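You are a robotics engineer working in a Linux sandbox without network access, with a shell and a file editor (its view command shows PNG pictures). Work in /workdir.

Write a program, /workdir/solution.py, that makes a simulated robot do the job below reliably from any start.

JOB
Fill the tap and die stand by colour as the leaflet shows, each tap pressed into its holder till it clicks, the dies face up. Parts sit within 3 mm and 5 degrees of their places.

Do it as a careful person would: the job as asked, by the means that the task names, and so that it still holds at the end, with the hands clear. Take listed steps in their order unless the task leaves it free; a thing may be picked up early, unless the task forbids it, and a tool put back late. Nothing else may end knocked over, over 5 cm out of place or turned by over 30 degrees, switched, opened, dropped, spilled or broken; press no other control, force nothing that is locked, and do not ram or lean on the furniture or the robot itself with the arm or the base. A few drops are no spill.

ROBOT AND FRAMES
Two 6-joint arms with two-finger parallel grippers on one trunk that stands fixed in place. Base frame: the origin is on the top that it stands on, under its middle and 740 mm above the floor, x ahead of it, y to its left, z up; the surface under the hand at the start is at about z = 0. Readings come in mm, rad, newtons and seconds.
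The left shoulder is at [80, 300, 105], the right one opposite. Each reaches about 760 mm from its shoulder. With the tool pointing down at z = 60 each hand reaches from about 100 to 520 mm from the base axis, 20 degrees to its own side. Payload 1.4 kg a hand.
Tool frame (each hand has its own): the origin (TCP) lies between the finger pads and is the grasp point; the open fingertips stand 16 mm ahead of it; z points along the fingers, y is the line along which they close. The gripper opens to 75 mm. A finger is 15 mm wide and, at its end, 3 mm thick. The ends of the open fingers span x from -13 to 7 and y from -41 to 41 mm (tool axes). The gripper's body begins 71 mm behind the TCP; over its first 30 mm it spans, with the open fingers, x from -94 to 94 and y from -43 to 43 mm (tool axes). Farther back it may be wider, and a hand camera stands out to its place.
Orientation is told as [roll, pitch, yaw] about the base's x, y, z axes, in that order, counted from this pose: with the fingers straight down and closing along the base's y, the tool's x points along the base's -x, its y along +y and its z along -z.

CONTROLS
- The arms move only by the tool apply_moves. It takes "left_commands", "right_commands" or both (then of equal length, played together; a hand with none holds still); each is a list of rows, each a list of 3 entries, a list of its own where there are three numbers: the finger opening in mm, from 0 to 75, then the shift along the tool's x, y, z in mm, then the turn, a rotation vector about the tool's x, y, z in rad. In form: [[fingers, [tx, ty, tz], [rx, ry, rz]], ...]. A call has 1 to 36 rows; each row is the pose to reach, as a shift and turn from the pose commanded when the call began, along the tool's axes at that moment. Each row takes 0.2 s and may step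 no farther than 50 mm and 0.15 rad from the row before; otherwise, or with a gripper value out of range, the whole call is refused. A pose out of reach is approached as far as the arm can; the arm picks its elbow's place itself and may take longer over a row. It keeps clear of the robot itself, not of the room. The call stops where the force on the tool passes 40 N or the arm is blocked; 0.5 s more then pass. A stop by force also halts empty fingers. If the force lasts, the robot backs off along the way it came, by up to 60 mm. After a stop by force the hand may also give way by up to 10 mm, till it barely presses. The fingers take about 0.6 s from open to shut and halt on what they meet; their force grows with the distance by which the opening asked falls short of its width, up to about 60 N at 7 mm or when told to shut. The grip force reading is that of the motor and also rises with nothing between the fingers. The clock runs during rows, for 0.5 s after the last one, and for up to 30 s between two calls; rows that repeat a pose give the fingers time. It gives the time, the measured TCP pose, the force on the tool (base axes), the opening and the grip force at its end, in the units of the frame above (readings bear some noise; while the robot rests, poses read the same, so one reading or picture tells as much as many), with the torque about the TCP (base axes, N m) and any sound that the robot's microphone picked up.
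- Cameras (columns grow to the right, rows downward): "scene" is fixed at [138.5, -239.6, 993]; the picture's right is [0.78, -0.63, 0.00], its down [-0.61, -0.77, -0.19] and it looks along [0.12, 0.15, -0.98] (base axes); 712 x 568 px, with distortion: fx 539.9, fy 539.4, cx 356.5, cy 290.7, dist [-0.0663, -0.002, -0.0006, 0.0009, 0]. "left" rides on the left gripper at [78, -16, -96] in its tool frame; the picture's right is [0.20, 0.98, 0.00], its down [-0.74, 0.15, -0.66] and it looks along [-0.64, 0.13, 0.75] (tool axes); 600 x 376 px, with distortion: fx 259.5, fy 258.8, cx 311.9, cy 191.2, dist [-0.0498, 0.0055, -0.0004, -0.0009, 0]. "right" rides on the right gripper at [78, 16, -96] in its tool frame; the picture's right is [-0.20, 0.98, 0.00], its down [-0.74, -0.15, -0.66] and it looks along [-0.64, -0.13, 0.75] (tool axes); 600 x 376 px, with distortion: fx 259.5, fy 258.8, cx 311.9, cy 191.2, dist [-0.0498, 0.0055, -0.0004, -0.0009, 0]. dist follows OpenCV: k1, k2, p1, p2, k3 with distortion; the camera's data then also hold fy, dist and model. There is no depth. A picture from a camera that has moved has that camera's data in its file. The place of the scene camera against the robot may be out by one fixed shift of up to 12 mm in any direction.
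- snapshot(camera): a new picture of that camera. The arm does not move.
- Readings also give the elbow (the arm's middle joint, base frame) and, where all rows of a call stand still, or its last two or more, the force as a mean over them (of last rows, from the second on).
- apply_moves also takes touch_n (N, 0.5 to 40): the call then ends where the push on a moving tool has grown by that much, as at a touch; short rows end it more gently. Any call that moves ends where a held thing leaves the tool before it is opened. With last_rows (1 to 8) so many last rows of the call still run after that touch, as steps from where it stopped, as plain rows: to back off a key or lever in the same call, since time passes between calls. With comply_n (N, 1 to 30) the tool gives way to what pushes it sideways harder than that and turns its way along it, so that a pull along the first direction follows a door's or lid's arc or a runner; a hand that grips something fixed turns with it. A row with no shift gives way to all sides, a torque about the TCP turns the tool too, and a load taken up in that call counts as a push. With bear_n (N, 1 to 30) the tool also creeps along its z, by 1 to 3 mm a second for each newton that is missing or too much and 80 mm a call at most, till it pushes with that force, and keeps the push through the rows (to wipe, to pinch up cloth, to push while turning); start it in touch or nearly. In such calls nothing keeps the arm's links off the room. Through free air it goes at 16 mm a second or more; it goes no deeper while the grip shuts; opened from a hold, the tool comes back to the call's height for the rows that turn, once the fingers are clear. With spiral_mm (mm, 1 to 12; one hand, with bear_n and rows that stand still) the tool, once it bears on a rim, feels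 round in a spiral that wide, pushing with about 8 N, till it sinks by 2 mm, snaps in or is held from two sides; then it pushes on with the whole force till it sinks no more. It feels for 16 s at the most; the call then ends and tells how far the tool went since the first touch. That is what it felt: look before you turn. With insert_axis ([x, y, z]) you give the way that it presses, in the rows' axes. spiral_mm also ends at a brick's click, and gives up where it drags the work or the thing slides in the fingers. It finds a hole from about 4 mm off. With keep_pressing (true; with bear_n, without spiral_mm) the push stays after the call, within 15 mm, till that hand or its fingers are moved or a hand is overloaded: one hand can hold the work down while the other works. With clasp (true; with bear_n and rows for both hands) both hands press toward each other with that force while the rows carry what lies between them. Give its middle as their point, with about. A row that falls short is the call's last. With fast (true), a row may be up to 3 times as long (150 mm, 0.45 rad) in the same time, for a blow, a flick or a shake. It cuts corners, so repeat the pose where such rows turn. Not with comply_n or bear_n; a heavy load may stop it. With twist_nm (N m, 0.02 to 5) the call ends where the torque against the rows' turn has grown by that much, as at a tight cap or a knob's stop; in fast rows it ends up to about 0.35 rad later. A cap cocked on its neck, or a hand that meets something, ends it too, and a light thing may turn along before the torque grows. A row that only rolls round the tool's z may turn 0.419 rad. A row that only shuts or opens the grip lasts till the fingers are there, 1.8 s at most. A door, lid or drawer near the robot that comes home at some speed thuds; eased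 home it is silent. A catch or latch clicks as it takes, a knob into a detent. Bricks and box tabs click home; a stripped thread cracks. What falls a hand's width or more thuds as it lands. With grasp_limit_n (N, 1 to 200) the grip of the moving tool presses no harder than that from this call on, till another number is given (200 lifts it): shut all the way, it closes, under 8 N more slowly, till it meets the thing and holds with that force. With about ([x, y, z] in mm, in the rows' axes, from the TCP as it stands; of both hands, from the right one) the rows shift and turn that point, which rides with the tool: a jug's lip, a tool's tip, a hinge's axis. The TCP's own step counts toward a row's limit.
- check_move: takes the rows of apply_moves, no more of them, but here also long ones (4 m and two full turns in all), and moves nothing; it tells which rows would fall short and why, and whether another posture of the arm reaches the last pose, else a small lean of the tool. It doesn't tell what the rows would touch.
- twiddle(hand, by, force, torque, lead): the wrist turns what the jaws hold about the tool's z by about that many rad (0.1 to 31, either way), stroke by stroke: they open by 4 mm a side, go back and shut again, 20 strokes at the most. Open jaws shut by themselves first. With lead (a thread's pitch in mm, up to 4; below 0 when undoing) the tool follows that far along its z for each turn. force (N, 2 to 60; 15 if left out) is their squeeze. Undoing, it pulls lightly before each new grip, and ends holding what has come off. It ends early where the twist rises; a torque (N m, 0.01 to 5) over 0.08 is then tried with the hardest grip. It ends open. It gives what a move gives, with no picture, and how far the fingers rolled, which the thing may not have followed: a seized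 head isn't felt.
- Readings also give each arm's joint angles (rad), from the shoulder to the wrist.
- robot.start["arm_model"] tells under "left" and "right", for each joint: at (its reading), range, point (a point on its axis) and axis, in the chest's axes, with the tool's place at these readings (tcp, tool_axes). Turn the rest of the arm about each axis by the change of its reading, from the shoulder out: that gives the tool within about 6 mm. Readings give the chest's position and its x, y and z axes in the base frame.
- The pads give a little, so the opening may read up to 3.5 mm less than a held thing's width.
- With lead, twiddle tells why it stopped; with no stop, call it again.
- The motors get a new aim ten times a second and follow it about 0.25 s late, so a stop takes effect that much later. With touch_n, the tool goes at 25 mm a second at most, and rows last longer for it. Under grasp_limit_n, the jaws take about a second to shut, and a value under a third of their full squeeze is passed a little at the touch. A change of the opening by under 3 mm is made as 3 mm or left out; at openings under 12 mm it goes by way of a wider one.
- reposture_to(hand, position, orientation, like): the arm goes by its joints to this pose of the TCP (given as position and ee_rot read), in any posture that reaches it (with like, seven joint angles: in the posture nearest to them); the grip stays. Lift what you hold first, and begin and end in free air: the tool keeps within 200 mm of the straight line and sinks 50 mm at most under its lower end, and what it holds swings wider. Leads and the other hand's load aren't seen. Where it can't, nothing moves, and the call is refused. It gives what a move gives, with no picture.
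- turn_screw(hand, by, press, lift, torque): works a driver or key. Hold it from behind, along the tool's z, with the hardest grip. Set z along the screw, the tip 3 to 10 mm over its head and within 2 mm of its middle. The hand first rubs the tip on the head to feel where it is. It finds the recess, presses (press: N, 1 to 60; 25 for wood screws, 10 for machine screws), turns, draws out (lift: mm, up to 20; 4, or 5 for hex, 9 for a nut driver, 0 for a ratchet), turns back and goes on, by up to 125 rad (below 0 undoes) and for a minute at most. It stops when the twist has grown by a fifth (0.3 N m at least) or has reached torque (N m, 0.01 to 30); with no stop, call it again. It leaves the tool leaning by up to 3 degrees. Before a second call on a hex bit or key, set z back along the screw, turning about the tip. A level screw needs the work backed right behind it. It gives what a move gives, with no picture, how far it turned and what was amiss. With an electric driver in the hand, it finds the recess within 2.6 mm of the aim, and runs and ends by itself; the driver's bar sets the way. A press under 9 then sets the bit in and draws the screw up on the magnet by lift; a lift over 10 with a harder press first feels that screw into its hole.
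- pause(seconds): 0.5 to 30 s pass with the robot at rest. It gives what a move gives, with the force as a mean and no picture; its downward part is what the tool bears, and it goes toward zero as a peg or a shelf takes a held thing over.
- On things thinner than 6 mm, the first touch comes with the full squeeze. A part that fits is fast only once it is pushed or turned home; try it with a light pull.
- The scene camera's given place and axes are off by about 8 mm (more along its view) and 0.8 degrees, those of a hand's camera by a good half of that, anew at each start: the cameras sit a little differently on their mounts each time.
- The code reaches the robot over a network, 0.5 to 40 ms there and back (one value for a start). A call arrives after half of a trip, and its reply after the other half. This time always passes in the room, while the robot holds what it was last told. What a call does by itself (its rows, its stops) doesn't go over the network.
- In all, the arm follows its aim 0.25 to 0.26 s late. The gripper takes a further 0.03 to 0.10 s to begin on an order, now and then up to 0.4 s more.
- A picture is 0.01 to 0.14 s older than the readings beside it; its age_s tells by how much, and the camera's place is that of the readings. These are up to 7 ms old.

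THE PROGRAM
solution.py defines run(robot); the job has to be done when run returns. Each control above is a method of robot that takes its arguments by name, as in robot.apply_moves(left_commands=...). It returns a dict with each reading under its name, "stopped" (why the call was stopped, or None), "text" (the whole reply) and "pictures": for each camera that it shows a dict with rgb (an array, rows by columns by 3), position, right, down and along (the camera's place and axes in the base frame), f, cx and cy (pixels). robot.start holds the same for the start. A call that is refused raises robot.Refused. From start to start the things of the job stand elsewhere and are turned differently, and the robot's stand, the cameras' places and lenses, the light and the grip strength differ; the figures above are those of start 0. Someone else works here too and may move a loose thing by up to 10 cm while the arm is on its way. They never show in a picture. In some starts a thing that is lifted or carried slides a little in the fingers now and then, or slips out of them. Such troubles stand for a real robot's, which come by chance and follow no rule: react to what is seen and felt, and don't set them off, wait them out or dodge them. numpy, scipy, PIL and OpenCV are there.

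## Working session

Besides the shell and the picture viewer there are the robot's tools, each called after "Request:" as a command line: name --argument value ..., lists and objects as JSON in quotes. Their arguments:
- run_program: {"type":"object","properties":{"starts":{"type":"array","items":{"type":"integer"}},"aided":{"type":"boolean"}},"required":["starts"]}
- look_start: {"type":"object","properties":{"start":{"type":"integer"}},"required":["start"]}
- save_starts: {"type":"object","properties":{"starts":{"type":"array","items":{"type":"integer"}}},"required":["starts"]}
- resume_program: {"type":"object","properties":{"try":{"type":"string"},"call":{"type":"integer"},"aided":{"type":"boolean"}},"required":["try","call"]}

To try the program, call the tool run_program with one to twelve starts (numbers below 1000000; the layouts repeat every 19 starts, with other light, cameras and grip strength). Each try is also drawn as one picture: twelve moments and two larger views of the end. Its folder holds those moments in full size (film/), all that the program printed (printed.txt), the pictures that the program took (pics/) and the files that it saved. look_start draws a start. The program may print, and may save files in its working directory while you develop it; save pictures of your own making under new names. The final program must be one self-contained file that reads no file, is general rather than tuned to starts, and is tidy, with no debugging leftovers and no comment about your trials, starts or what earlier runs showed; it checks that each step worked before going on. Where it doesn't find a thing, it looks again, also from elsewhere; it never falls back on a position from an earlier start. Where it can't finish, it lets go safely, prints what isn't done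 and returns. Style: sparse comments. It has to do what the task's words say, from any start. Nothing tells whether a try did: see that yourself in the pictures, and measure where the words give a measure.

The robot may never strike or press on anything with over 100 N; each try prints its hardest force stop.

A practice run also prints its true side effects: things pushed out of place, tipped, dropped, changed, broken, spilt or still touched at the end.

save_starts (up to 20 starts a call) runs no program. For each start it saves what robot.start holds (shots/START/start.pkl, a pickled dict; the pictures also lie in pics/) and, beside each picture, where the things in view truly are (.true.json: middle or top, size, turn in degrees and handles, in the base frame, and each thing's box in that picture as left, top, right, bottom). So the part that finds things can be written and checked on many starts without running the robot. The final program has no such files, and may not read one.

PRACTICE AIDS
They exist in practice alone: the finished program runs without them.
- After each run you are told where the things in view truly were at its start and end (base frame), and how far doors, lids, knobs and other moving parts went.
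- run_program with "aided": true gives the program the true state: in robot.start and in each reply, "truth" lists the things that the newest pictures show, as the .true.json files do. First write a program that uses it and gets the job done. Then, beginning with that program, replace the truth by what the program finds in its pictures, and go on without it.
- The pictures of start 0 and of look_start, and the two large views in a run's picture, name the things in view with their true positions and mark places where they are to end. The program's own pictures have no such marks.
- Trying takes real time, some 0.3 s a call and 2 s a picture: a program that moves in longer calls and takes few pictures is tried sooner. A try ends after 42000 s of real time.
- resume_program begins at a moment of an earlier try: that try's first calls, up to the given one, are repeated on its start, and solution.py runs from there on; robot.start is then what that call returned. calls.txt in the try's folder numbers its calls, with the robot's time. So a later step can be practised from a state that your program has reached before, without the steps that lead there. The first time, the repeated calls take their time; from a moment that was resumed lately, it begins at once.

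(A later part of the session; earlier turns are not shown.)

```bash
cd /workdir; cat src/c_arm.py src/d_space.py
```

```text
# ---------------------------------------------------------------- the arms

class Camera:
    """The fixed camera, with the error of its given pose."""

    def __init__(self):
        self.x = np.zeros(6)
        self.mean, self.info = np.zeros(6), np.diag(1 / np.array([0.012] * 3 + [9, 9, 14]) ** 2)

    def camera(self, state):
        return nudged(state, self.x)

    def sensitivity(self, state, p):
        return rigid_sensitivity(self.camera(state), p)


def rigid_sensitivity(T, p):
    """Turn, and shift at p, per turn and shift along the axes of T."""
    R = T[:3, :3]
    return np.block([[R, np.zeros((3, 3))], [cross(R.T, p - T[:3, 3]).T, R]])


class Hand:
    """Where a hand truly is: joint offsets, sag, backlash, the camera's seat and the base's lean, learnt from pictures."""
    SPREAD = np.array([0.03] * 6 + [0.002, 0.002, 0.01, 0.01, 0.01, 0.01] + [0.003] + [0.008] * 3 + [4, 4, 6] + [0.004, 0.007, 0.001, 1.5, 2, 1.5])

    def __init__(self, start, side):
        self.side = side
        self.chain, self.motors = (Chain(start["arm_model"][side], np.array(start["chest position"], float)) for _ in range(2))
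        self.mean, self.info = np.zeros(25), np.diag(1 / self.SPREAD ** 2)
        self.mean[[1, 20]] = 0.012, -0.018
        self.x = self.mean.copy()
        reading = pose(Rotation.from_euler("xyz", start[side + "_ee_rot"]).as_matrix() @ DOWN, start[side + "_position"])
        self.seat = inv(reading) @ View(start["pictures"][side]).T

    @property
    def x(self):
        return self._x

    @x.setter
    def x(self, x):
        base = flat(*self.chain.base)
        self._x, self.chain.lean = x, nudged(base, x[19:]) @ inv(base)

    @property
    def mount(self):
        return nudged(self.seat, self.x[13:19])

    def terms(self, q, way):
        weight = self.chain.weight(q)
        return np.c_[np.eye(6), np.diag(weight - (0, 4, 5, 0, 0, 0)), np.clip(weight / 0.05 - np.multiply(way, (1, 0, 0, 0, 0, 1)), -1, 1)]

    def true_joints(self, q, way):
        return q + self.terms(q, way) @ self.x[:13]

    def camera(self, state):
        return self.chain.fk(self.true_joints(*state)) @ self.mount

    def sensitivity(self, state, p):
        T, points, axes = self.chain.links(self.true_joints(*state))
        joints = np.vstack([axes.T, cross(axes, p - points).T])
        return np.c_[joints @ self.terms(*state), rigid_sensitivity(T @ self.mount, p), rigid_sensitivity(flat(*self.chain.base), p)]

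    def fit_mount(self, views):
        """Finds the camera's seat from the fingers' outline in pictures, given as (view, gap)."""
        info, x = np.diag(1 / self.SPREAD[13:19] ** 2), np.zeros(6)
        for view, gap in views:
            keep, view.T, view.open = (view.T, view.open), nudged(self.seat, x), np.ones_like(view.open)
            cov = np.linalg.inv(info)
            reach = 3 * np.sqrt(cov[3, 3]) + 1
            shifts = np.vstack([disc(reach, 0.8) + UP * z * reach for z in (-1, -0.5, 0, 0.5, 1)]) @ view.T[:3, :3].T
            S = rigid_sensitivity(view.T, np.zeros(3))
            fit = Fit(view, Fingers(gap), best_shift(view, Fingers(gap), np.eye(4), shifts), S @ cov @ S.T * 4)
            if fit.support > 0.45:
                seen = inv(self.seat) @ inv(fit.T) @ view.T
                gain = S.T @ fit.info @ S
                x = np.linalg.solve(info + gain, info @ x + gain @ np.r_[rotvec(seen[:3, :3]), seen[:3, 3]])
                info = info + gain
            view.T, view.open = keep
        self.x[13:19] = self.mean[13:19] = x
        self.info[13:19, 13:19] = info

    def mask(self, view, gap):
        for hull in Fingers(gap).hulls():
            uv = np.clip(view.project(hull, self.mount), -2000, 2000)
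            cv2.fillConvexPoly(view.open, cv2.convexHull(uv.round().astype(np.int32)), 0)
        view.open = cv2.erode(view.open, np.ones((7, 7), np.uint8))


class Arm(Hand):
    """Moves one arm in joint space, leading each joint by its friction and by the load."""
    STIFFNESS = np.array([80, 80, 80, 10, 10, 10]) * 1e3
    FRICTION = np.array([6, 13, 17, 14, 12, 17]) * 1e-3
    BREAKAWAY = np.array([13, 33, 26, 25, 20, 18]) * 1e-3
    SCATTER = np.array([2.5, 4, 4.5, 2, 1.5, 2]) * 1e-3

    def __init__(self, robot, side):
        super().__init__(robot.start, side)
        self.robot, self.opening, self.load, self.clicked = robot, 75.0, None, False
        self.stick, self.kick = self.FRICTION.copy(), np.tile(self.BREAKAWAY, (2, 1))
        self.way, self.doubt = np.zeros(6), np.ones(6)
        self.read(robot.start)
        self.aim = self.q.copy()

    def read(self, reply):
        q = np.array(reply[self.side + "_joint angles"])[JOINTS]
        T = self.motors.fk(q)
        R = Rotation.from_euler("xyz", reply[self.side + "_ee_rot"]).as_matrix() @ DOWN
        w = 1 / np.array([0.15] * 3 + [8e-4] * 3)
        miss = np.r_[reply[self.side + "_position"] - T[:3, 3], rotvec(R @ T[:3, :3].T)] * w
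        A = self.motors.jacobian(q) * w[:, None]
        self.q = q + np.linalg.solve(A.T @ A + np.eye(6) / 7e-4 ** 2, A.T @ miss)
        self.gap, self.reply = reply[self.side + "_finger_gap"], reply
        self.clicked = self.clicked or any(word in str(reply.get("heard")) for word in ("snap", "click"))
        remark(reply)  #D

    @property
    def posture(self):
        return self.true_joints(self.q, self.way)

    @property
    def T(self):
        return self.chain.fk(self.posture)

    def lookout(self, heading, radius, z, turn, tilt):
        heading, turn = -np.sign(self.chain.base[1]) * np.radians([heading, turn])
        p = self.chain.base + radius * np.array([np.cos(heading), np.sin(heading)])
        return pose(tool_rot(heading + turn, np.radians(tilt)), (*p, z))

    @property
    def parking(self):
        return self.lookout(-5, 190, 185, 0, 10)

    def readings_for(self, q):
        return q - self.terms(q, 0) @ self.x[:13]

    def spring(self, q, force, point):
        """The lead of the joints' aims that makes a point of the tool exert a force."""
        return self.chain.jacobian(q, point)[:3].T @ force / self.STIFFNESS

    def sag(self, q):
        return 0 if self.load is None else self.spring(q, UP * self.load[0], self.load[1])

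    def send(self, aims):
        limits = self.motors.limits
        aims = np.clip(aims, limits[:, 0] + 0.002, limits[:, 1] - 0.002)
        poses = [self.motors.fk(self.aim)]
        for T in map(self.motors.fk, aims):
            last = poses[-1]
            n = int(max(norm(T[:3, 3] - last[:3, 3]) / 48, norm(rotvec(T[:3, :3] @ last[:3, :3].T)) / 0.14)) + 1
            poses += [between(last, T, (i + 1) / n) for i in range(n)]
        for i in range(0, len(poses) - 1, 36):
            steps = [inv(poses[i]) @ T for T in poses[i + 1:i + 37]]
            rows = [[self.opening, D[:3, 3].tolist(), rotvec(D[:3, :3]).tolist()] for D in steps]
            self.read(self.robot.apply_moves(**{self.side + "_commands": rows}))
            if self.reply["stopped"] or "out of reach" in self.reply["text"]:
                self.aim, self.doubt = self.q + self.sag(self.q), np.ones(6)
                raise Snag("the arm was stopped")
        self.aim = aims[-1]
        if self.load and self.gap < 3:
            raise Snag("the part slipped out")

    def follow(self, path, free=True):
        """Leads the joints along a path of readings; in free air, what they then lack corrects the leads."""
        last = turn = self.q
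        way, rub, aims = np.zeros(6), np.zeros(6), []
        for q in path:
            moving, sign = np.abs(q - last) > 3e-4, np.sign(q - last)
            turn = np.where(moving & (sign * way < 0), last, turn)
            way, rub = np.where(moving, sign, way), np.where(moving, sign * self.stick, rub)
            last = np.where(moving, q, last)
            aims.append(last + rub + self.sag(q))
        self.send(aims + aims[-1:])
        moved = (self.q - turn) * way > 4e-3
        self.way = np.where(moved, way, self.way)
        if free:
            surplus = (self.aim - self.q - self.sag(self.q) - way * self.stick) * moved
            self.aim = self.aim - (0.3 + 0.55 * self.doubt) * surplus
            self.stick = np.clip(self.stick + 0.1 * np.clip(surplus * way, -0.01, 0.01), 0.5 * self.FRICTION, 1.7 * self.FRICTION)
            self.doubt = np.where(moved, 0.55 * self.doubt, self.doubt)

    def run(self, corners):
        """Goes through true postures along straight lines in joint space, easing into each."""
        last, path = self.q, []
        for q in map(self.readings_for, corners):
            length = max(np.abs(q - last).max() / 0.11, norm(self.chain.fk(last)[:3, 3] - self.chain.fk(q)[:3, 3]) / 32)
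            f = np.linspace(0, 1, int(length * 1.25) + 3)[1:]
            path += [last + (q - last) * x for x in 0.5 * f + 0.5 * np.sin(f * np.pi / 2)]
            last = q
        self.follow(path)

    def slide(self, T, step=12.0, free=True):
        """Goes to a true pose along a straight line, as far as it is within reach."""
        A = self.T
        n = int(max(norm(A[:3, 3] - T[:3, 3]) / step, norm(rotvec(A[:3, :3] @ T[:3, :3].T)) / 0.08)) + 1
        path = list(itertools.takewhile(lambda q: q is not None, (self.chain.ik(between(A, T, f)) for f in np.linspace(0, 1, n + 1))))
        if len(path) > 1:
            self.follow([self.q + self.readings_for(q) - self.readings_for(path[0]) for q in path[1:]], free)

    def pulse(self, step):
        """Brief pulls move joints by less than the jump with which they break loose under a steady one."""
        q, way = self.q, np.sign(step)
        rest, index = q + self.sag(q), ((way > 0).astype(int), np.arange(6))
        self.send([rest + way * self.kick[index] + step / 0.8, rest + step])
        gone = (self.q - q) * way
        lack = np.abs(step) - gone + 0.004 * (gone < 0.25 * np.abs(step))
        self.kick[index] += 0.7 * np.abs(way) * np.clip(lack, -0.01, 0.01)
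        self.kick = np.clip(self.kick, 0.3 * self.BREAKAWAY, 2.2 * self.BREAKAWAY)

    def settle(self, point, goal, sideways, upward, along=UP, tries=5):
        """Brings a point of the tool near a goal, moving as few joints as will do; errors are measured across `along`."""
        W = np.array([[1, 0, -along[0] / along[2]], [0, 1, -along[1] / along[2]], [0, 0, sideways / upward]])
        misses = []
        for _ in range(tries):
            miss, J = W @ (goal - at(self.T, point)), W @ self.chain.jacobian(self.posture, point)[:3]
            misses.append(max(norm(miss[:2]), abs(miss[2])))
            if misses[-1] < sideways or len(misses) > 2 and min(misses) > max(2.5, 0.8 * misses[0]):
                break
            choices = []
            for joints in (list(c) for n in (1, 2, 3) for c in itertools.combinations(range(5), n)):
                A, step = J[:, joints], np.zeros(6)
                step[joints] = np.linalg.solve(A.T @ A + np.eye(len(joints)) * 30 ** 2, A.T @ miss)
                scatter = ((A * self.SCATTER[joints]) ** 2).sum()
                choices.append((norm(miss - J @ step) ** 2 + norm(30 * step) ** 2 + 0.5 * scatter, step))
            step = min(choices, key=lambda c: c[0])[1]
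            q = self.q  #D
            if np.abs(step).max() > 0.025:
                self.follow([self.q + step])
            else:
                self.pulse(step)
            say("    pulse", miss, step * 1e3, (self.q - q) * 1e3)  #D

    def descent(self, point):
        """The way a point of the tool goes when the shoulder alone moves, per millimetre of height."""
        way = self.chain.jacobian(self.posture, point)[:3, 1]
        return way / way[2]

    def dip(self, point, z):
        """Lowers a point of the tool to a height by the shoulder alone; what it meets is touched lightly."""
        lever = self.chain.jacobian(self.posture, point)[2, 1]
        self.follow([self.q + np.eye(6)[1] * (z - at(self.T, point)[2]) / lever], free=False)

    def press(self, point, first, last):
        """Changes a downward push at a point of the tool smoothly between two forces."""
        forces = np.linspace(first, last, int(abs(last - first) / 3.5) + 2)[1:]
        self.send([self.q + self.spring(self.q, -UP * force, point) for force in np.r_[forces, last]])

    def grip(self, opening):
        self.opening = float(np.clip(opening, 0, 75))
        self.send([self.aim] * 2)

    def balls(self, Q, gap, held=None):
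        """Spheres that cover the arm, for each true posture: the held part first, then fingers, hand and links."""
        side = np.sign(self.seat[1, 3])
        hand = Fingers(gap).balls() + [(x, y, -82, 22) for x in (-73, -44, -15) for y in (-24, 0, 24)]
        hand += [(78, 16 * side, -96, 19), (48, 10 * side, -104, 14), (20, 5 * side, -108, 14), (-44, 0, -120, 38)]
        if held:
            shape, T = held
            hand = [(*at(T, p[:3]), p[3]) for p in cover(shape)] + hand
        P, frames, hand = self.chain.point, self.chain.frames(Q), np.array(hand, float)
        groups = [(5, at(self.chain.tool, hand[:, :3])), (3, P[4:5]), (2, np.linspace(P[3], P[2], 6))]
        centres = [p @ frames[j][:, :3, :3].transpose(0, 2, 1) + frames[j][:, None, :3, 3] for j, p in groups]
        return np.concatenate(centres, 1), np.r_[hand[:, 3], [40] * 7]

    def bones(self, Q):
        """The base column and the upper arm as capsules."""
        P, frames = self.chain.point, self.chain.frames(Q)
        shoulder, elbow = (frames[1][:, :3, :3] @ P[j] + frames[1][:, :3, 3] for j in (1, 2))
        return [(np.tile(P[0] * (1, 1, 0), (len(Q), 1)), shoulder, 52), (shoulder, elbow, 36)]


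def cover(shape):
    balls = []
    for r, z0, z1 in shape.solids:
        size = min(r, (z1 - z0) / 2)
        turns = np.arange(8) * np.pi / 4 if r > size + 2 else [0]
        balls += [((r - size) * np.cos(a), (r - size) * np.sin(a), z, size)
                  for z in np.linspace(z0 + size, z1 - size, int((z1 - z0) / 2 / size)) for a in turns]
    return balls


class Thing:
    """A shape at the place where it rests."""

    def __init__(self, shape, T):
        self.shape, self.T = shape, T


class Sighting:
    """A thing's pose as one picture gave it, relative to the camera."""
    FLOOR = np.array([0.004] * 3 + [0.5] * 3)

    def __init__(self, thing, fit):
        self.source, self.state, self.thing = fit.view.source, fit.view.state, thing
        self.relative = inv(fit.camera) @ fit.T
        if isinstance(thing.shape, Stand):
            self.info = np.linalg.inv(np.linalg.inv(fit.info + np.diag([1e-2] * 3 + [1e-4] * 3)) + np.diag(self.FLOOR ** 2))
        else:
            self.info = np.zeros((6, 6))
            self.info[3:, 3:] = np.linalg.inv(np.linalg.inv(fit.info[3:, 3:] * 0.5 + np.eye(3) * 1e-4) + np.eye(3) * 0.8 ** 2)


def adjust(sightings, rounds=5):
    """Refits the cameras' errors and the things' places on the bench to all sightings."""
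    sources = list({id(s.source): s.source for s in sightings}.values())
    things = list({id(s.thing): s.thing for s in sightings}.values())
    edges_at = np.cumsum([0] + [len(s.x) for s in sources] + [3] * len(things))
    span = {id(o): slice(a, b) for o, a, b in zip(sources + things, edges_at, edges_at[1:])}
    for turn in range(rounds):
        H, g = np.eye(edges_at[-1]) * 1e-6, np.zeros(edges_at[-1])
        for s in sources:
            i = span[id(s)]
            H[i, i] += s.info
            g[i] += s.info @ (s.x - s.mean)
        for s in sightings:
            seen, T = s.source.camera(s.state) @ s.relative, s.thing.T
            back = np.kron(np.eye(2), seen[:3, :3].T)
            e = back @ np.r_[rotvec(seen[:3, :3] @ T[:3, :3].T), seen[:3, 3] - T[:3, 3]]
            A = np.zeros((6, len(g)))
            A[:, span[id(s.source)]] = back @ s.source.sensitivity(s.state, seen[:3, 3])
            A[:, span[id(s.thing)]] = -back[:, [3, 4, 2]]
            s.miss, s.error = e, np.sqrt(e @ s.info @ e)
            W = s.info / (1 + (s.error / (4 + 30 * 0.3 ** turn * (rounds > 3))) ** 2)
            H += A.T @ W @ A
            g += A.T @ W @ e
        step = -np.linalg.solve(H, g)
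        for s in sources:
            s.x = s.x + step[span[id(s)]]
        for t in things:
            dx, dy, yaw = step[span[id(t)]]
            t.T = pose(rot(UP * yaw * isinstance(t.shape, Stand)) @ t.T[:3, :3], t.T[:3, 3] + (dx, dy, 0))


# ---------------------------------------------------------------- free space

class Ground:
    """Heights of whatever stands about unrecognised, from where pictures show bare bench."""
    CELL, TALL = 5.0, 400.0

    def __init__(self):
        self.grid = np.stack(np.meshgrid(np.arange(-60, 780, self.CELL), np.arange(-780, 660, self.CELL), indexing="ij"), -1)
        self.top, self.field = np.full(self.grid.shape[:2], self.TALL), None

    def carve(self, view):
        bare = cv2.morphologyEx((view.maps[TABLE] > 0.6).astype(np.uint8) & view.open, cv2.MORPH_OPEN, np.ones((5, 5), np.uint8))
        bare = cv2.erode(bare, np.ones((3, 3), np.uint8))
        for z in range(0, 150, 10):
            i, j = np.nonzero(self.top > z)
            P = np.c_[self.grid[i, j], np.full(len(i), z)]
            uv, d = view.project(P), P - view.eye
            ahead, far = d @ view.T[:3, 2], np.linalg.norm(d, axis=1)
            ok = view.sees(uv) & (ahead > 0.55 * far) & (-d[:, 2] > 0.35 * far) & (view.focal[0] > 0.42 * ahead)
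            ok[ok] = bare[tuple(uv[ok].round().astype(int).T[::-1])] > 0
            self.top[i[ok], j[ok]] = z
        self.field = None

    def explain(self, T, half, rounding, height=0):
        """Clears the footprint of something that is known by its shape."""
        inside = norm(np.maximum(np.abs((self.grid - T[:2, 3]) @ T[:2, :2]) - half, 0)) < rounding
        self.top[inside] = np.minimum(self.top[inside], height)
        self.field = None

    def near_bare(self, P, reach=35):
        far = ndimage.distance_transform_edt(ndimage.grey_closing(self.top, 3) > 0) * self.CELL
        return ndimage.map_coordinates(far, np.moveaxis((P[..., :2] - self.grid[0, 0]) / self.CELL, -1, 0), order=0, mode="nearest") < reach

    def distance(self, P):
        if self.field is None:
            top = ndimage.grey_closing(ndimage.grey_opening(self.top, 2), 3)
            # The tall things ahead are the leaflets, which lean back.
            for i in np.nonzero(self.grid[:, 0, 0] > 400)[0]:
                top[i] = np.where(top[i] < self.TALL, top[i], np.minimum(np.maximum(top[i - 1], 15) + 2.3 * self.CELL, top[i]))
            levels = np.arange(0, 300, self.CELL)
            self.field = (ndimage.distance_transform_edt(levels >= top[..., None]) * self.CELL - self.CELL / 2).astype(np.float32)
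        index = np.moveaxis((P - (*self.grid[0, 0], 0)) / self.CELL, -1, 0)
        return ndimage.map_coordinates(self.field, index, order=1, mode="nearest")


def box_distance(P, T, half, height):
    d = np.abs(at(inv(T), P) - UP * height / 2) - (*half, height / 2)
    return np.linalg.norm(np.maximum(d, 0), axis=-1) + np.minimum(d.max(-1), 0)


def part_distance(P, shape, T):
    local = at(inv(T), P)
    r, best = np.hypot(local[..., 0], local[..., 1]), np.inf
    for radius, z0, z1 in shape.solids:
        a, b = r - radius, np.abs(local[..., 2] - (z0 + z1) / 2) - (z1 - z0) / 2
        best = np.minimum(best, np.hypot(np.maximum(a, 0), np.maximum(b, 0)) + np.minimum(np.maximum(a, b), 0))
    return best


def line_distance(P, a, b):
    d = (b - a)[:, None]
    f = np.clip(((P - a[:, None]) * d).sum(-1) / (d * d).sum(-1), 0, 1)
    return np.linalg.norm(P - a[:, None] - f[..., None] * d, axis=-1)
```

```bash
cd /workdir; cat src/e_bench.py src/f_plan.py
```

```text
# ---------------------------------------------------------------- what is where

class Bench:
    """The robot's knowledge of the bench, kept up from its pictures."""
    RACK_HALF, RACK_HEIGHT, PITCH = np.array([125.0, 24.0]), 27.0, 65.0
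    # Look-out poses about an arm's base: inward heading, radius, height, turn, tilt, finger opening.
    LOOKOUTS = ((0, 280, 170, 0, 15, 75), (5, 200, 170, -50, 5, 55), (10, 150, 155, 0, -3, 75), (30, 240, 190, 0, 20, 30),
                (55, 190, 170, 50, 4, 75), (55, 270, 195, 0, 20, 10), (45, 320, 185, -50, 20, 45), (15, 300, 180, 50, 15, 75),
                (15, 200, 190, 0, 10, 75))

    def __init__(self, robot):
        self.robot, self.scene, self.ground = robot, Camera(), Ground()
        self.arms = [Arm(robot, side) for side in ("right", "left")]
        self.shapes = [kind(colour) for kind in (Die, Holder, Tap) for colour in range(4)]
        self.things, self.sightings, self.stand, self.rack = {}, [], None, None

    def picture(self, arm=None):
        name = arm.side if arm else "scene"
        view = View(self.robot.snapshot(camera=name)["pictures"][name])
        view.source, view.state, view.gap = (arm, (arm.q, arm.way), arm.gap) if arm else (self.scene, view.T, None)
        view.arms = [(other, other.posture, other.gap) for other in self.arms if other is not arm]
        return self.aimed(view)

    def aimed(self, view):
        """Gives a picture its camera's present estimate, and masks the robot in it."""
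        view.T = view.source.camera(view.state)
        view.open[:] = 1
        if view.source is not self.scene:
            view.source.mask(view, view.gap)
        for arm, q, gap in view.arms:
            centres, radii = arm.balls(q[None], gap)
            balls = list(zip(centres[0], radii)) + [(p, r) for a, b, r in arm.bones(q[None]) for p in np.linspace(a[0], b[0], 8)]
            for p, r in balls:
                if (p - view.eye) @ view.T[:3, 2] > 0.6 * np.linalg.norm(p - view.eye):
                    cv2.circle(view.open, view.project(p).round().astype(int).tolist(), int(r * view.scale(p)), 0, -1)
        return view

    def others(self, shape):
        return [(s, t.T) for s, t in self.things.items() if s is not shape]

    def match(self, view, shape, T, reach, spread=(0.005, 0.005, 0.005, 5, 5, 3), others=None):
        """Fits a shape to a picture within reach of the pose T."""
        others = self.others(shape) if others is None else others
        d = T[:3, 3] - view.eye
        if isinstance(shape, Part):
            if d @ view.T[:3, 2] < 0.5 * norm(d):
                return Fit(view, shape, T, spread, reaches=())
            if T[2, 2] > 0.9 and (isinstance(shape, Tap) or self.on_stand(T[:3, 3])):
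                others = others + [(Plinth, flat(*T[:2, 3]))]
        if reach:
            step = np.clip(1.6 / view.scale(T[:3, 3]), reach / 20, reach / 2)
            T = best_shift(view, shape, T, disc(reach, step), others)
        back = np.kron(np.eye(2), T[:3, :3].T)
        return Fit(view, shape, T, back @ np.diag(np.square(spread)) @ back.T, others, (4, 3, 2))

    @staticmethod
    def sure(fit):
        return fit.support > 0.5 and fit.count > {Stand: 60, Die: 24, Holder: 26, Tap: 15}[type(fit.shape)] * (0.4 if fit.support > 0.85 else 1)

    def sight_stand(self, view, reach, others=()):
        fit = self.match(view, self.stand.shape, self.stand.T, reach, [0.02] * 3 + [6] * 3, self.others(None) + list(others))
        if self.sure(fit):
            self.sightings.append(Sighting(self.stand, fit))
            return fit

    def look(self, arm, held=None):
        """Takes a picture with a hand's camera, and learns from all that it shows."""
        view = self.picture(arm)
        carried = [(held[0], arm.T @ held[1])] if held else []
        self.sightings = [s for s in self.sightings if s.source is not arm or np.abs(s.state[0] - arm.q).max() > 0.07]
        self.sight_stand(view, 6, carried)
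        for shape, thing in self.things.items():
            if view.scale(thing.T[:3, 3]) > 0.9 and not self.on_stand(thing.T[:3, 3]) and thing.T[2, 2] > 0.99:
                fit = self.match(view, shape, thing.T, 7, others=self.others(shape) + carried)
                if self.sure(fit):
                    self.sightings.append(Sighting(thing, fit))
        adjust(self.sightings, 1)
        self.ground.carve(self.aimed(view))
        return view

    def merit(self, views, shape, T, reach):
        """How strongly the pictures speak for a part at T, and where they put it."""
        total, weights, sum_p = 0.0, 1e-6, T[:3, 3] * 1e-6
        for view in views:
            size = view.scale(T[:3, 3])
            if size < 0.42 or not view.sees(view.project(at(T, UP * shape.height / 2))):
                continue
            fit = self.match(view, shape, T, reach)
            weight = fit.shown * min(size, 1.2)
            total += weight * np.clip(fit.support - 0.45, -0.1, 1)
            if self.sure(fit):
                weights, sum_p = weights + weight ** 2, sum_p + weight ** 2 * fit.T[:3, 3]
        return total, shifted(T, (sum_p / weights - T[:3, 3]) * (1, 1, 0))

    def discover(self, views, shape, reach=8):
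        """Searches pictures for a part that stands anywhere on the bench or in the rack."""
        guesses, allowed = [], self.ground.near_bare(FIELD)
        for view in views:
            for p in spots(view, *shape.spot, allowed=allowed):
                fit = self.match(view, shape, flat(p[0], p[1], shape.rest), 12)
                if fit.support > 0.4:
                    guesses.append((fit.count, flat(*fit.T[:2, 3], shape.rest)))
        tried = []
        for count, T in sorted(guesses, key=lambda g: -g[0]):
            if len(tried) < 5 and all(norm(T[:3, 3] - t[:3, 3]) > 12 for _, t in tried):
                tried.append(self.merit(views, shape, T, reach))
        merit, T = max(tried, key=lambda t: t[0], default=(0, None))
        self.log = [(round(m, 2), t[:2, 3].round()) for m, t in tried]  #D
        if merit > 0.15:
            self.things[shape] = Thing(shape, T)
        return merit > 0.15

    def find_rack(self, views, taps):
        """Finds the white rack round any tap that was found, then looks for the others in its holes."""
        seeds = [self.things[tap].T[:2, 3] for tap in taps if tap in self.things]
        poses = [flat(*p, 0, yaw) @ flat(x * self.PITCH, 0) for p in seeds for x in (0.5, 1.5) for yaw in np.radians(range(0, 360, 2))]
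        if not poses:
            return
        top = np.array([(x, y, self.RACK_HEIGHT) for x in range(-117, 118, 13) for y in (-17, 17)])
        beside = np.vstack([top * (1, 1.9, 1), [(x, y, self.RACK_HEIGHT) for x in (-136, 136) for y in range(-16, 17, 4)]])
        score = np.zeros(len(poses))
        for points, weight in ((top, 1), (beside, -0.7)):
            P = np.array([at(T, points) for T in poses])
            for view in views:
                uv = view.project(P)
                score += weight * ((view.kind_at(STEEL, uv) - 0.5) * view.sees(uv)).mean(1)
        self.rack = poses[score.argmax()]
        holes = [self.rack @ flat(x * self.PITCH, 0, Tap.rest) for x in (-1.5, -0.5, 0.5, 1.5)]
        for tap in taps:
            if tap not in self.things or min(norm((self.things[tap].T - T)[:2, 3]) for T in holes) > 10:
                self.things.pop(tap, None)
                merit, T = max((self.merit(views, tap, flat(*T[:3, 3]), 8) for T in holes), key=lambda m: m[0])
                if merit > 0.15:
                    self.things[tap] = Thing(tap, T)

    def calibrate(self, views, reach):
        self.sightings = []
        for view in views:
            self.aimed(view)
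            if not self.sight_stand(view, min(reach, 25)) and view.first:
                self.sightings.append(Sighting(self.stand, view.first))
            wide = view.source is not self.scene and view.source is not self.arms[0]
            for thing in self.things.values():
                if view.scale(thing.T[:3, 3]) > 0.42:
                    fit = self.match(view, thing.shape, thing.T, reach if wide else min(reach, 10))
                    if self.sure(fit):
                        self.sightings.append(Sighting(thing, fit))
        adjust(self.sightings)
        for view in views:
            self.aimed(view)

    def chart(self, views):
        self.ground = Ground()
        for view in views:
            self.ground.carve(view)

    def explain(self):
        """Takes what is known by its shape out of the height map."""
        if self.rack is not None:
            self.ground.explain(self.rack, self.RACK_HALF, 16)
        self.ground.explain(self.stand.T, Stand.half, 12)
        self.ground.explain(self.stand.T, Stand.half + (-45, 30), 10, 10)
        for arm in self.arms:
            self.ground.explain(flat(*arm.chain.base), (40, 100), 10, 10)
            self.ground.explain(flat(*arm.chain.base), 0, 125, 10)
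        for shape, thing in self.things.items():
            for z in np.linspace(0, shape.height, 5):
                self.ground.explain(flat(*at(thing.T, UP * z)[:2]), 0, shape.radius + 12)

    def home(self, shape):
        """Where a part belongs."""
        return flat(*at(self.stand.T, shape.place))

    def on_stand(self, p):
        return (np.abs(at(inv(self.stand.T), p)[:2]) < Stand.half).all()

    def survey(self):
        """Looks round from above both bases, learns the cameras' errors, and finds stand and parts."""
        views = []
        for arm in self.arms[::-1]:
            for i, lookout in enumerate(self.LOOKOUTS):
                arm.opening = lookout[5]
                arm.run([arm.chain.ik(arm.lookout(*lookout[:5]))])
                views += [self.picture(source) for source in [arm] + [None] * (i in (2, 5, 8))]
        for arm in self.arms:
            arm.fit_mount([(view, view.gap) for view in views if view.source is arm])
        stand = Stand()
        for view in views:
            fit = find_stand(self.aimed(view), stand)
            view.first = fit if fit and self.sure(fit) else None
        fits = [view.first for view in views if view.first]
        if not fits:
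            return False
        middle = min(fits, key=lambda f: sum(np.linalg.norm(f.T[:3, 3] - g.T[:3, 3]) for g in fits)).T
        self.stand = Thing(stand, flat(*middle[:2, 3], 0, np.arctan2(middle[1, 0], middle[0, 0])))
        adjust([Sighting(self.stand, fit) for fit in fits if np.linalg.norm(fit.T[:3, 3] - middle[:3, 3]) < 90])
        self.calibrate(views, 12)
        trusted = [view for view in views if view.source is not self.arms[1]]
        self.chart(trusted)
        for shape in self.shapes:
            self.discover(trusted[::2], shape)
        self.calibrate(views, 35)
        self.calibrate(views, 10)
        self.chart(views)
        for shape in self.shapes:
            self.things.pop(shape, None)
            self.discover(views, shape)
        self.find_rack(views, self.shapes[8:])
        self.calibrate(views, 6)
        self.chart(views)
        self.explain()
        self.views = views  #D
        return True


# ---------------------------------------------------------------- planning

class Move:
    """One way to carry a part: the arm, its grasp and the part's pose in the hand, and where the part is put."""

    def __init__(self, cost, arm, grasp, held, target):
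        self.cost, self.arm, self.grasp, self.held, self.target = cost, arm, grasp, held, target


def opening(shape, spare=22):
    return min(2 * shape.radius + spare, 75)


def backed(T, distance):
    return shifted(T, -distance * T[:3, 2])


class Planner:
    TILTS = np.radians([-30, -20, -10, 0, 10, 20, 27, 34, 40, 45, 50])
    TURNS = np.radians([0] + [s * a for a in range(12, 121, 12) for s in (1, -1)])
    APPROACH, HOVER = 45.0, 14.0

    def __init__(self, bench):
        self.bench, self.random = bench, np.random.default_rng(0)

    def clearance(self, arm, Q, gap, held=None, skip=(), onto=None):
        """For each posture, the distances to things around and to what lies beneath; at a grasp, the other arm is parked."""
        bench = self.bench
        C, r = arm.balls(Q, gap, held)
        near = np.minimum(bench.ground.distance(C), norm(C[..., :2]) - 55)
        for shape, thing in bench.things.items():
            if shape not in skip:
                close = (norm(C[..., :2] - thing.T[:2, 3]) < shape.height + 90) & (C[..., 2] < 240)
                near[close] = np.minimum(near[close], part_distance(C[close], shape, thing.T))
        if bench.rack is not None:
            near = np.minimum(near, box_distance(C, bench.rack, bench.RACK_HALF, bench.RACK_HEIGHT))
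        for a, b, radius in arm.bones(Q):
            near[:, :-7] = np.minimum(near[:, :-7], line_distance(C[:, :-7], a, b) - radius + 6)
        for other in bench.arms:
            if other is not arm:
                q = other.chain.ik(other.parking) if onto else other.posture
                centres, radii = other.balls(q[None], 75)
                for p, radius in zip(centres[0, -11:], radii[-11:] + 12):
                    near = np.minimum(near, norm(C - p) - radius)
                near = np.minimum(near, norm(C - at(other.chain.fk(q), (-25, 0, -35))) - 85)
                for a, b, radius in other.bones(q[None]):
                    near = np.minimum(near, line_distance(C, a, b) - radius)
        table, stand = C[..., 2] + (0 if onto else -30), box_distance(C, bench.stand.T, Stand.half, Stand.height)
        if onto:
            (stand if onto == "stand" else table)[:, :-20] += 15
        return (near - r).min(1), (np.minimum(table, stand) - r).min(1)

    def costs(self, arm, lines, gap, skip, onto):
        """What each line of tool poses costs: infinite where it is out of reach or touches something."""
        costs, reached, Q = np.full(len(lines), np.inf), [], []
        for i, line in enumerate(lines):
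            postures = list(itertools.takewhile(lambda q: q is not None, map(arm.chain.ik, line)))
            margin = min(map(arm.chain.margin, postures)) if len(postures) == len(line) else 0
            if margin > 0.06:
                q = postures[0]
                costs[i] = 10 * np.exp(-margin / 0.08) + 0.8 * q[5] ** 2 + 2 * (q[4] - np.pi / 2) ** 2 + 4 * np.exp(-q[2] / 0.25)
                reached.append(i)
                Q += postures
        if reached:
            clear = np.minimum(*self.clearance(arm, np.array(Q), gap, None, skip, onto)).reshape(len(reached), -1).min(1)
            costs[reached] += np.where(clear > 1, 50 * np.exp(-np.maximum(clear, 0) / 5), np.inf)
        return costs

    def lift(self, shape, T):
        """How far a part has to rise to be free of its seat."""
        seated = self.bench.on_stand(T[:3, 3]) or isinstance(shape, Tap) and T[2, 2] > 0.7
        return shape.depth + self.HOVER if seated else self.HOVER

    def line(self, shape, T, G):
        """The tool's poses round a grasp G of a part at T: there, on the way in, and lifted."""
        raised = shifted(G, UP * self.lift(shape, T))
        return [G, raised, backed(G, self.APPROACH / 3), backed(G, self.APPROACH * 2 / 3), backed(G, self.APPROACH)]

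    def best_line(self, arm, shape, T, poses):
        skip = [s for s in self.bench.shapes if s is shape]
        onto = "stand" if self.bench.on_stand(T[:3, 3]) else "table"
        costs = self.costs(arm, [self.line(shape, T, G) for G in poses], opening(shape), skip, onto)
        return costs.min(), poses[costs.argmin()]

    def headings(self, arm, T):
        d = T[:2, 3] - arm.chain.base
        return np.arctan2(d[1], d[0]) + self.TURNS

    def grasps(self, arm, shape, T, tilts=TILTS):
        """The best grasp for each tilt."""
        if norm(T[:2, 3] - arm.chain.base) > 720:
            return
        for tilt in tilts:
            pad, z = shape.hold(tilt)
            poses = [pose(R, at(T, UP * z) - R @ pad) for R in (tool_rot(yaw, tilt) for yaw in self.headings(arm, T))]
            cost, G = self.best_line(arm, shape, T, poses)
            if np.isfinite(cost):
                yield cost + 2 * (tilt - 0.2) ** 2, G

    def placing(self, arm, shape, held, target):
        """The best tool pose that puts a held part upright on the target."""
        axis = held[:3, 2]
        tilt = np.arctan2(-axis[0], -axis[2])
        R = tool_rot(0, tilt)
        R = turn_onto(R @ axis, UP) @ R
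        poses = [pose(M, target[:3, 3] - M @ held[:3, 3]) for M in (rot(UP * yaw) @ R for yaw in self.headings(arm, target))]
        cost, G = self.best_line(arm, shape, target, poses)
        return cost + 14 * tilt ** 2 * self.bench.on_stand(target[:3, 3]), G

    def direct(self, shape, T, target, arms=None):
        best = Move(np.inf, None, None, None, target)
        for arm in arms or self.bench.arms:
            if norm(target[:2, 3] - arm.chain.base) < 680:
                for cost, G in sorted(self.grasps(arm, shape, T), key=lambda g: g[0]):
                    if cost < best.cost:
                        cost += self.placing(arm, shape, inv(G) @ T, target)[0]
                        if cost < best.cost:
                            best = Move(cost, arm, G, inv(G) @ T, target)
        return best

    def free_spots(self, shape, count=6):
        """Clear places on the bench between the arms, where a part can be set down for a new grasp."""
        bench = self.bench
        P = np.mgrid[90:480:15, -330:260:15, 20:21].reshape(3, -1).T.astype(float)
        room = np.minimum(bench.ground.distance(P), box_distance(P, bench.stand.T, Stand.half, Stand.height))
        if bench.rack is not None:
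            room = np.minimum(room, box_distance(P, bench.rack, bench.RACK_HALF, bench.RACK_HEIGHT) - 10)
        for other, T in bench.others(shape):
            room = np.minimum(room, part_distance(P, other, T))
        reach = np.array([norm(P[:, :2] - arm.chain.base) for arm in bench.arms])
        merit = np.minimum(room, 75) - 0.15 * np.maximum(reach - 400, 0).sum(0) - 0.5 * np.maximum(220 - reach, 0).sum(0)
        spots = []
        for p in P[np.argsort(-merit)][np.sort(-merit) < 0][:400]:
            if len(spots) < count and all(norm(p[:2] - s[:2, 3]) > 50 for s in spots):
                spots.append(flat(*p[:2]))
        return [s for s in spots if room[np.argmin(norm(P[:, :2] - s[:2, 3]))] > shape.radius + 12]

    def choose(self, shape):
        """The next move for a part: home if that is safe, else to a place from which it is."""
        T, home = self.bench.things[shape].T, self.bench.home(shape)
        best = self.direct(shape, T, home)
        if best.cost > 9 and not isinstance(shape, Tap):
            for spot in self.free_spots(shape):
                onward = self.direct(shape, spot, home).cost + 4
                if onward < best.cost:
                    move = self.direct(shape, T, spot)
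                    move.cost += onward
                    best = min(best, move, key=lambda m: m.cost)
        return best if np.isfinite(best.cost) else None

    def vantages(self, arm, point, slopes, distances, turns=(0, 20, -20, 45, -45)):
        """Clear tool poses from which an arm's camera sees a point."""
        d = point[:2] - arm.chain.base
        for distance, slope, turn in itertools.product(distances, np.radians(slopes), np.radians(turns)):
            heading = np.arctan2(d[1], d[0]) + turn
            R, ray = tool_rot(heading, 1.2 - slope), rot(UP * heading) @ (np.cos(slope), 0, -np.sin(slope))
            T = pose(R, point - distance * ray - R @ arm.mount[:3, 3])
            q = arm.chain.ik(T)
            if arm.chain.margin(q) > 0.1 and np.min(self.clearance(arm, q[None], 75)) > 22:
                yield T

    def route(self, arm, goal, gap, held=None):
        """Corner postures of a clear way to a goal posture, or None."""
        start = arm.posture
        ends = np.array(self.clearance(arm, np.array([start, goal]), gap, held)) - 2
        levers = np.array([420, 420, 330, 230, 190, 100])

        def shortfall(corners):
            lengths = norm(np.diff(corners, axis=0) * levers)
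            marks = np.r_[0, np.cumsum(lengths)]
            s = np.linspace(0, marks[-1], int(marks[-1] / 14) + 2)
            Q = np.array([np.interp(s, marks, q) for q in corners.T]).T
            wanted = np.minimum(np.minimum(ends[:, :1] + 0.12 * s, ends[:, 1:] + 0.12 * (marks[-1] - s)), 24)
            clear = np.array(self.clearance(arm, Q, gap, held))
            return (wanted - clear).max() + 100 * (clear[0].min() < min(3, ends[0].min()))

        best = np.array([start, goal])
        worst = shortfall(best)
        for spread, count in ((0.15, 1), (0.3, 1), (0.2, 2), (0.4, 2), (0.5, 1), (0.6, 2)):
            if worst <= 0:
                break
            f = np.sort(self.random.uniform(-0.1, 1.1, (300, count, 1)).clip(0, 1), 1)
            vias = start + (goal - start) * f + self.random.normal(0, spread, (300, count, 6)) * (0.4, 1, 1, 1, 0.4, 0.6)
            vias = np.clip(vias, arm.chain.limits[:, 0] + 0.1, arm.chain.limits[:, 1] - 0.1)
            roomy = np.minimum(*self.clearance(arm, vias.reshape(-1, 6), gap, held)).reshape(300, -1).min(1) > 20
            ways = [np.vstack([start, via, goal]) for via in vias[roomy]]
            for way in sorted(ways, key=lambda w: norm(np.diff(w, axis=0) * levers).sum())[:40]:
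                miss = shortfall(way)
                if miss < worst:
                    best, worst = way, miss
                if worst <= 0:
                    break
        self.worst = worst  #D
        return best[1:] if worst < 14 else None
```

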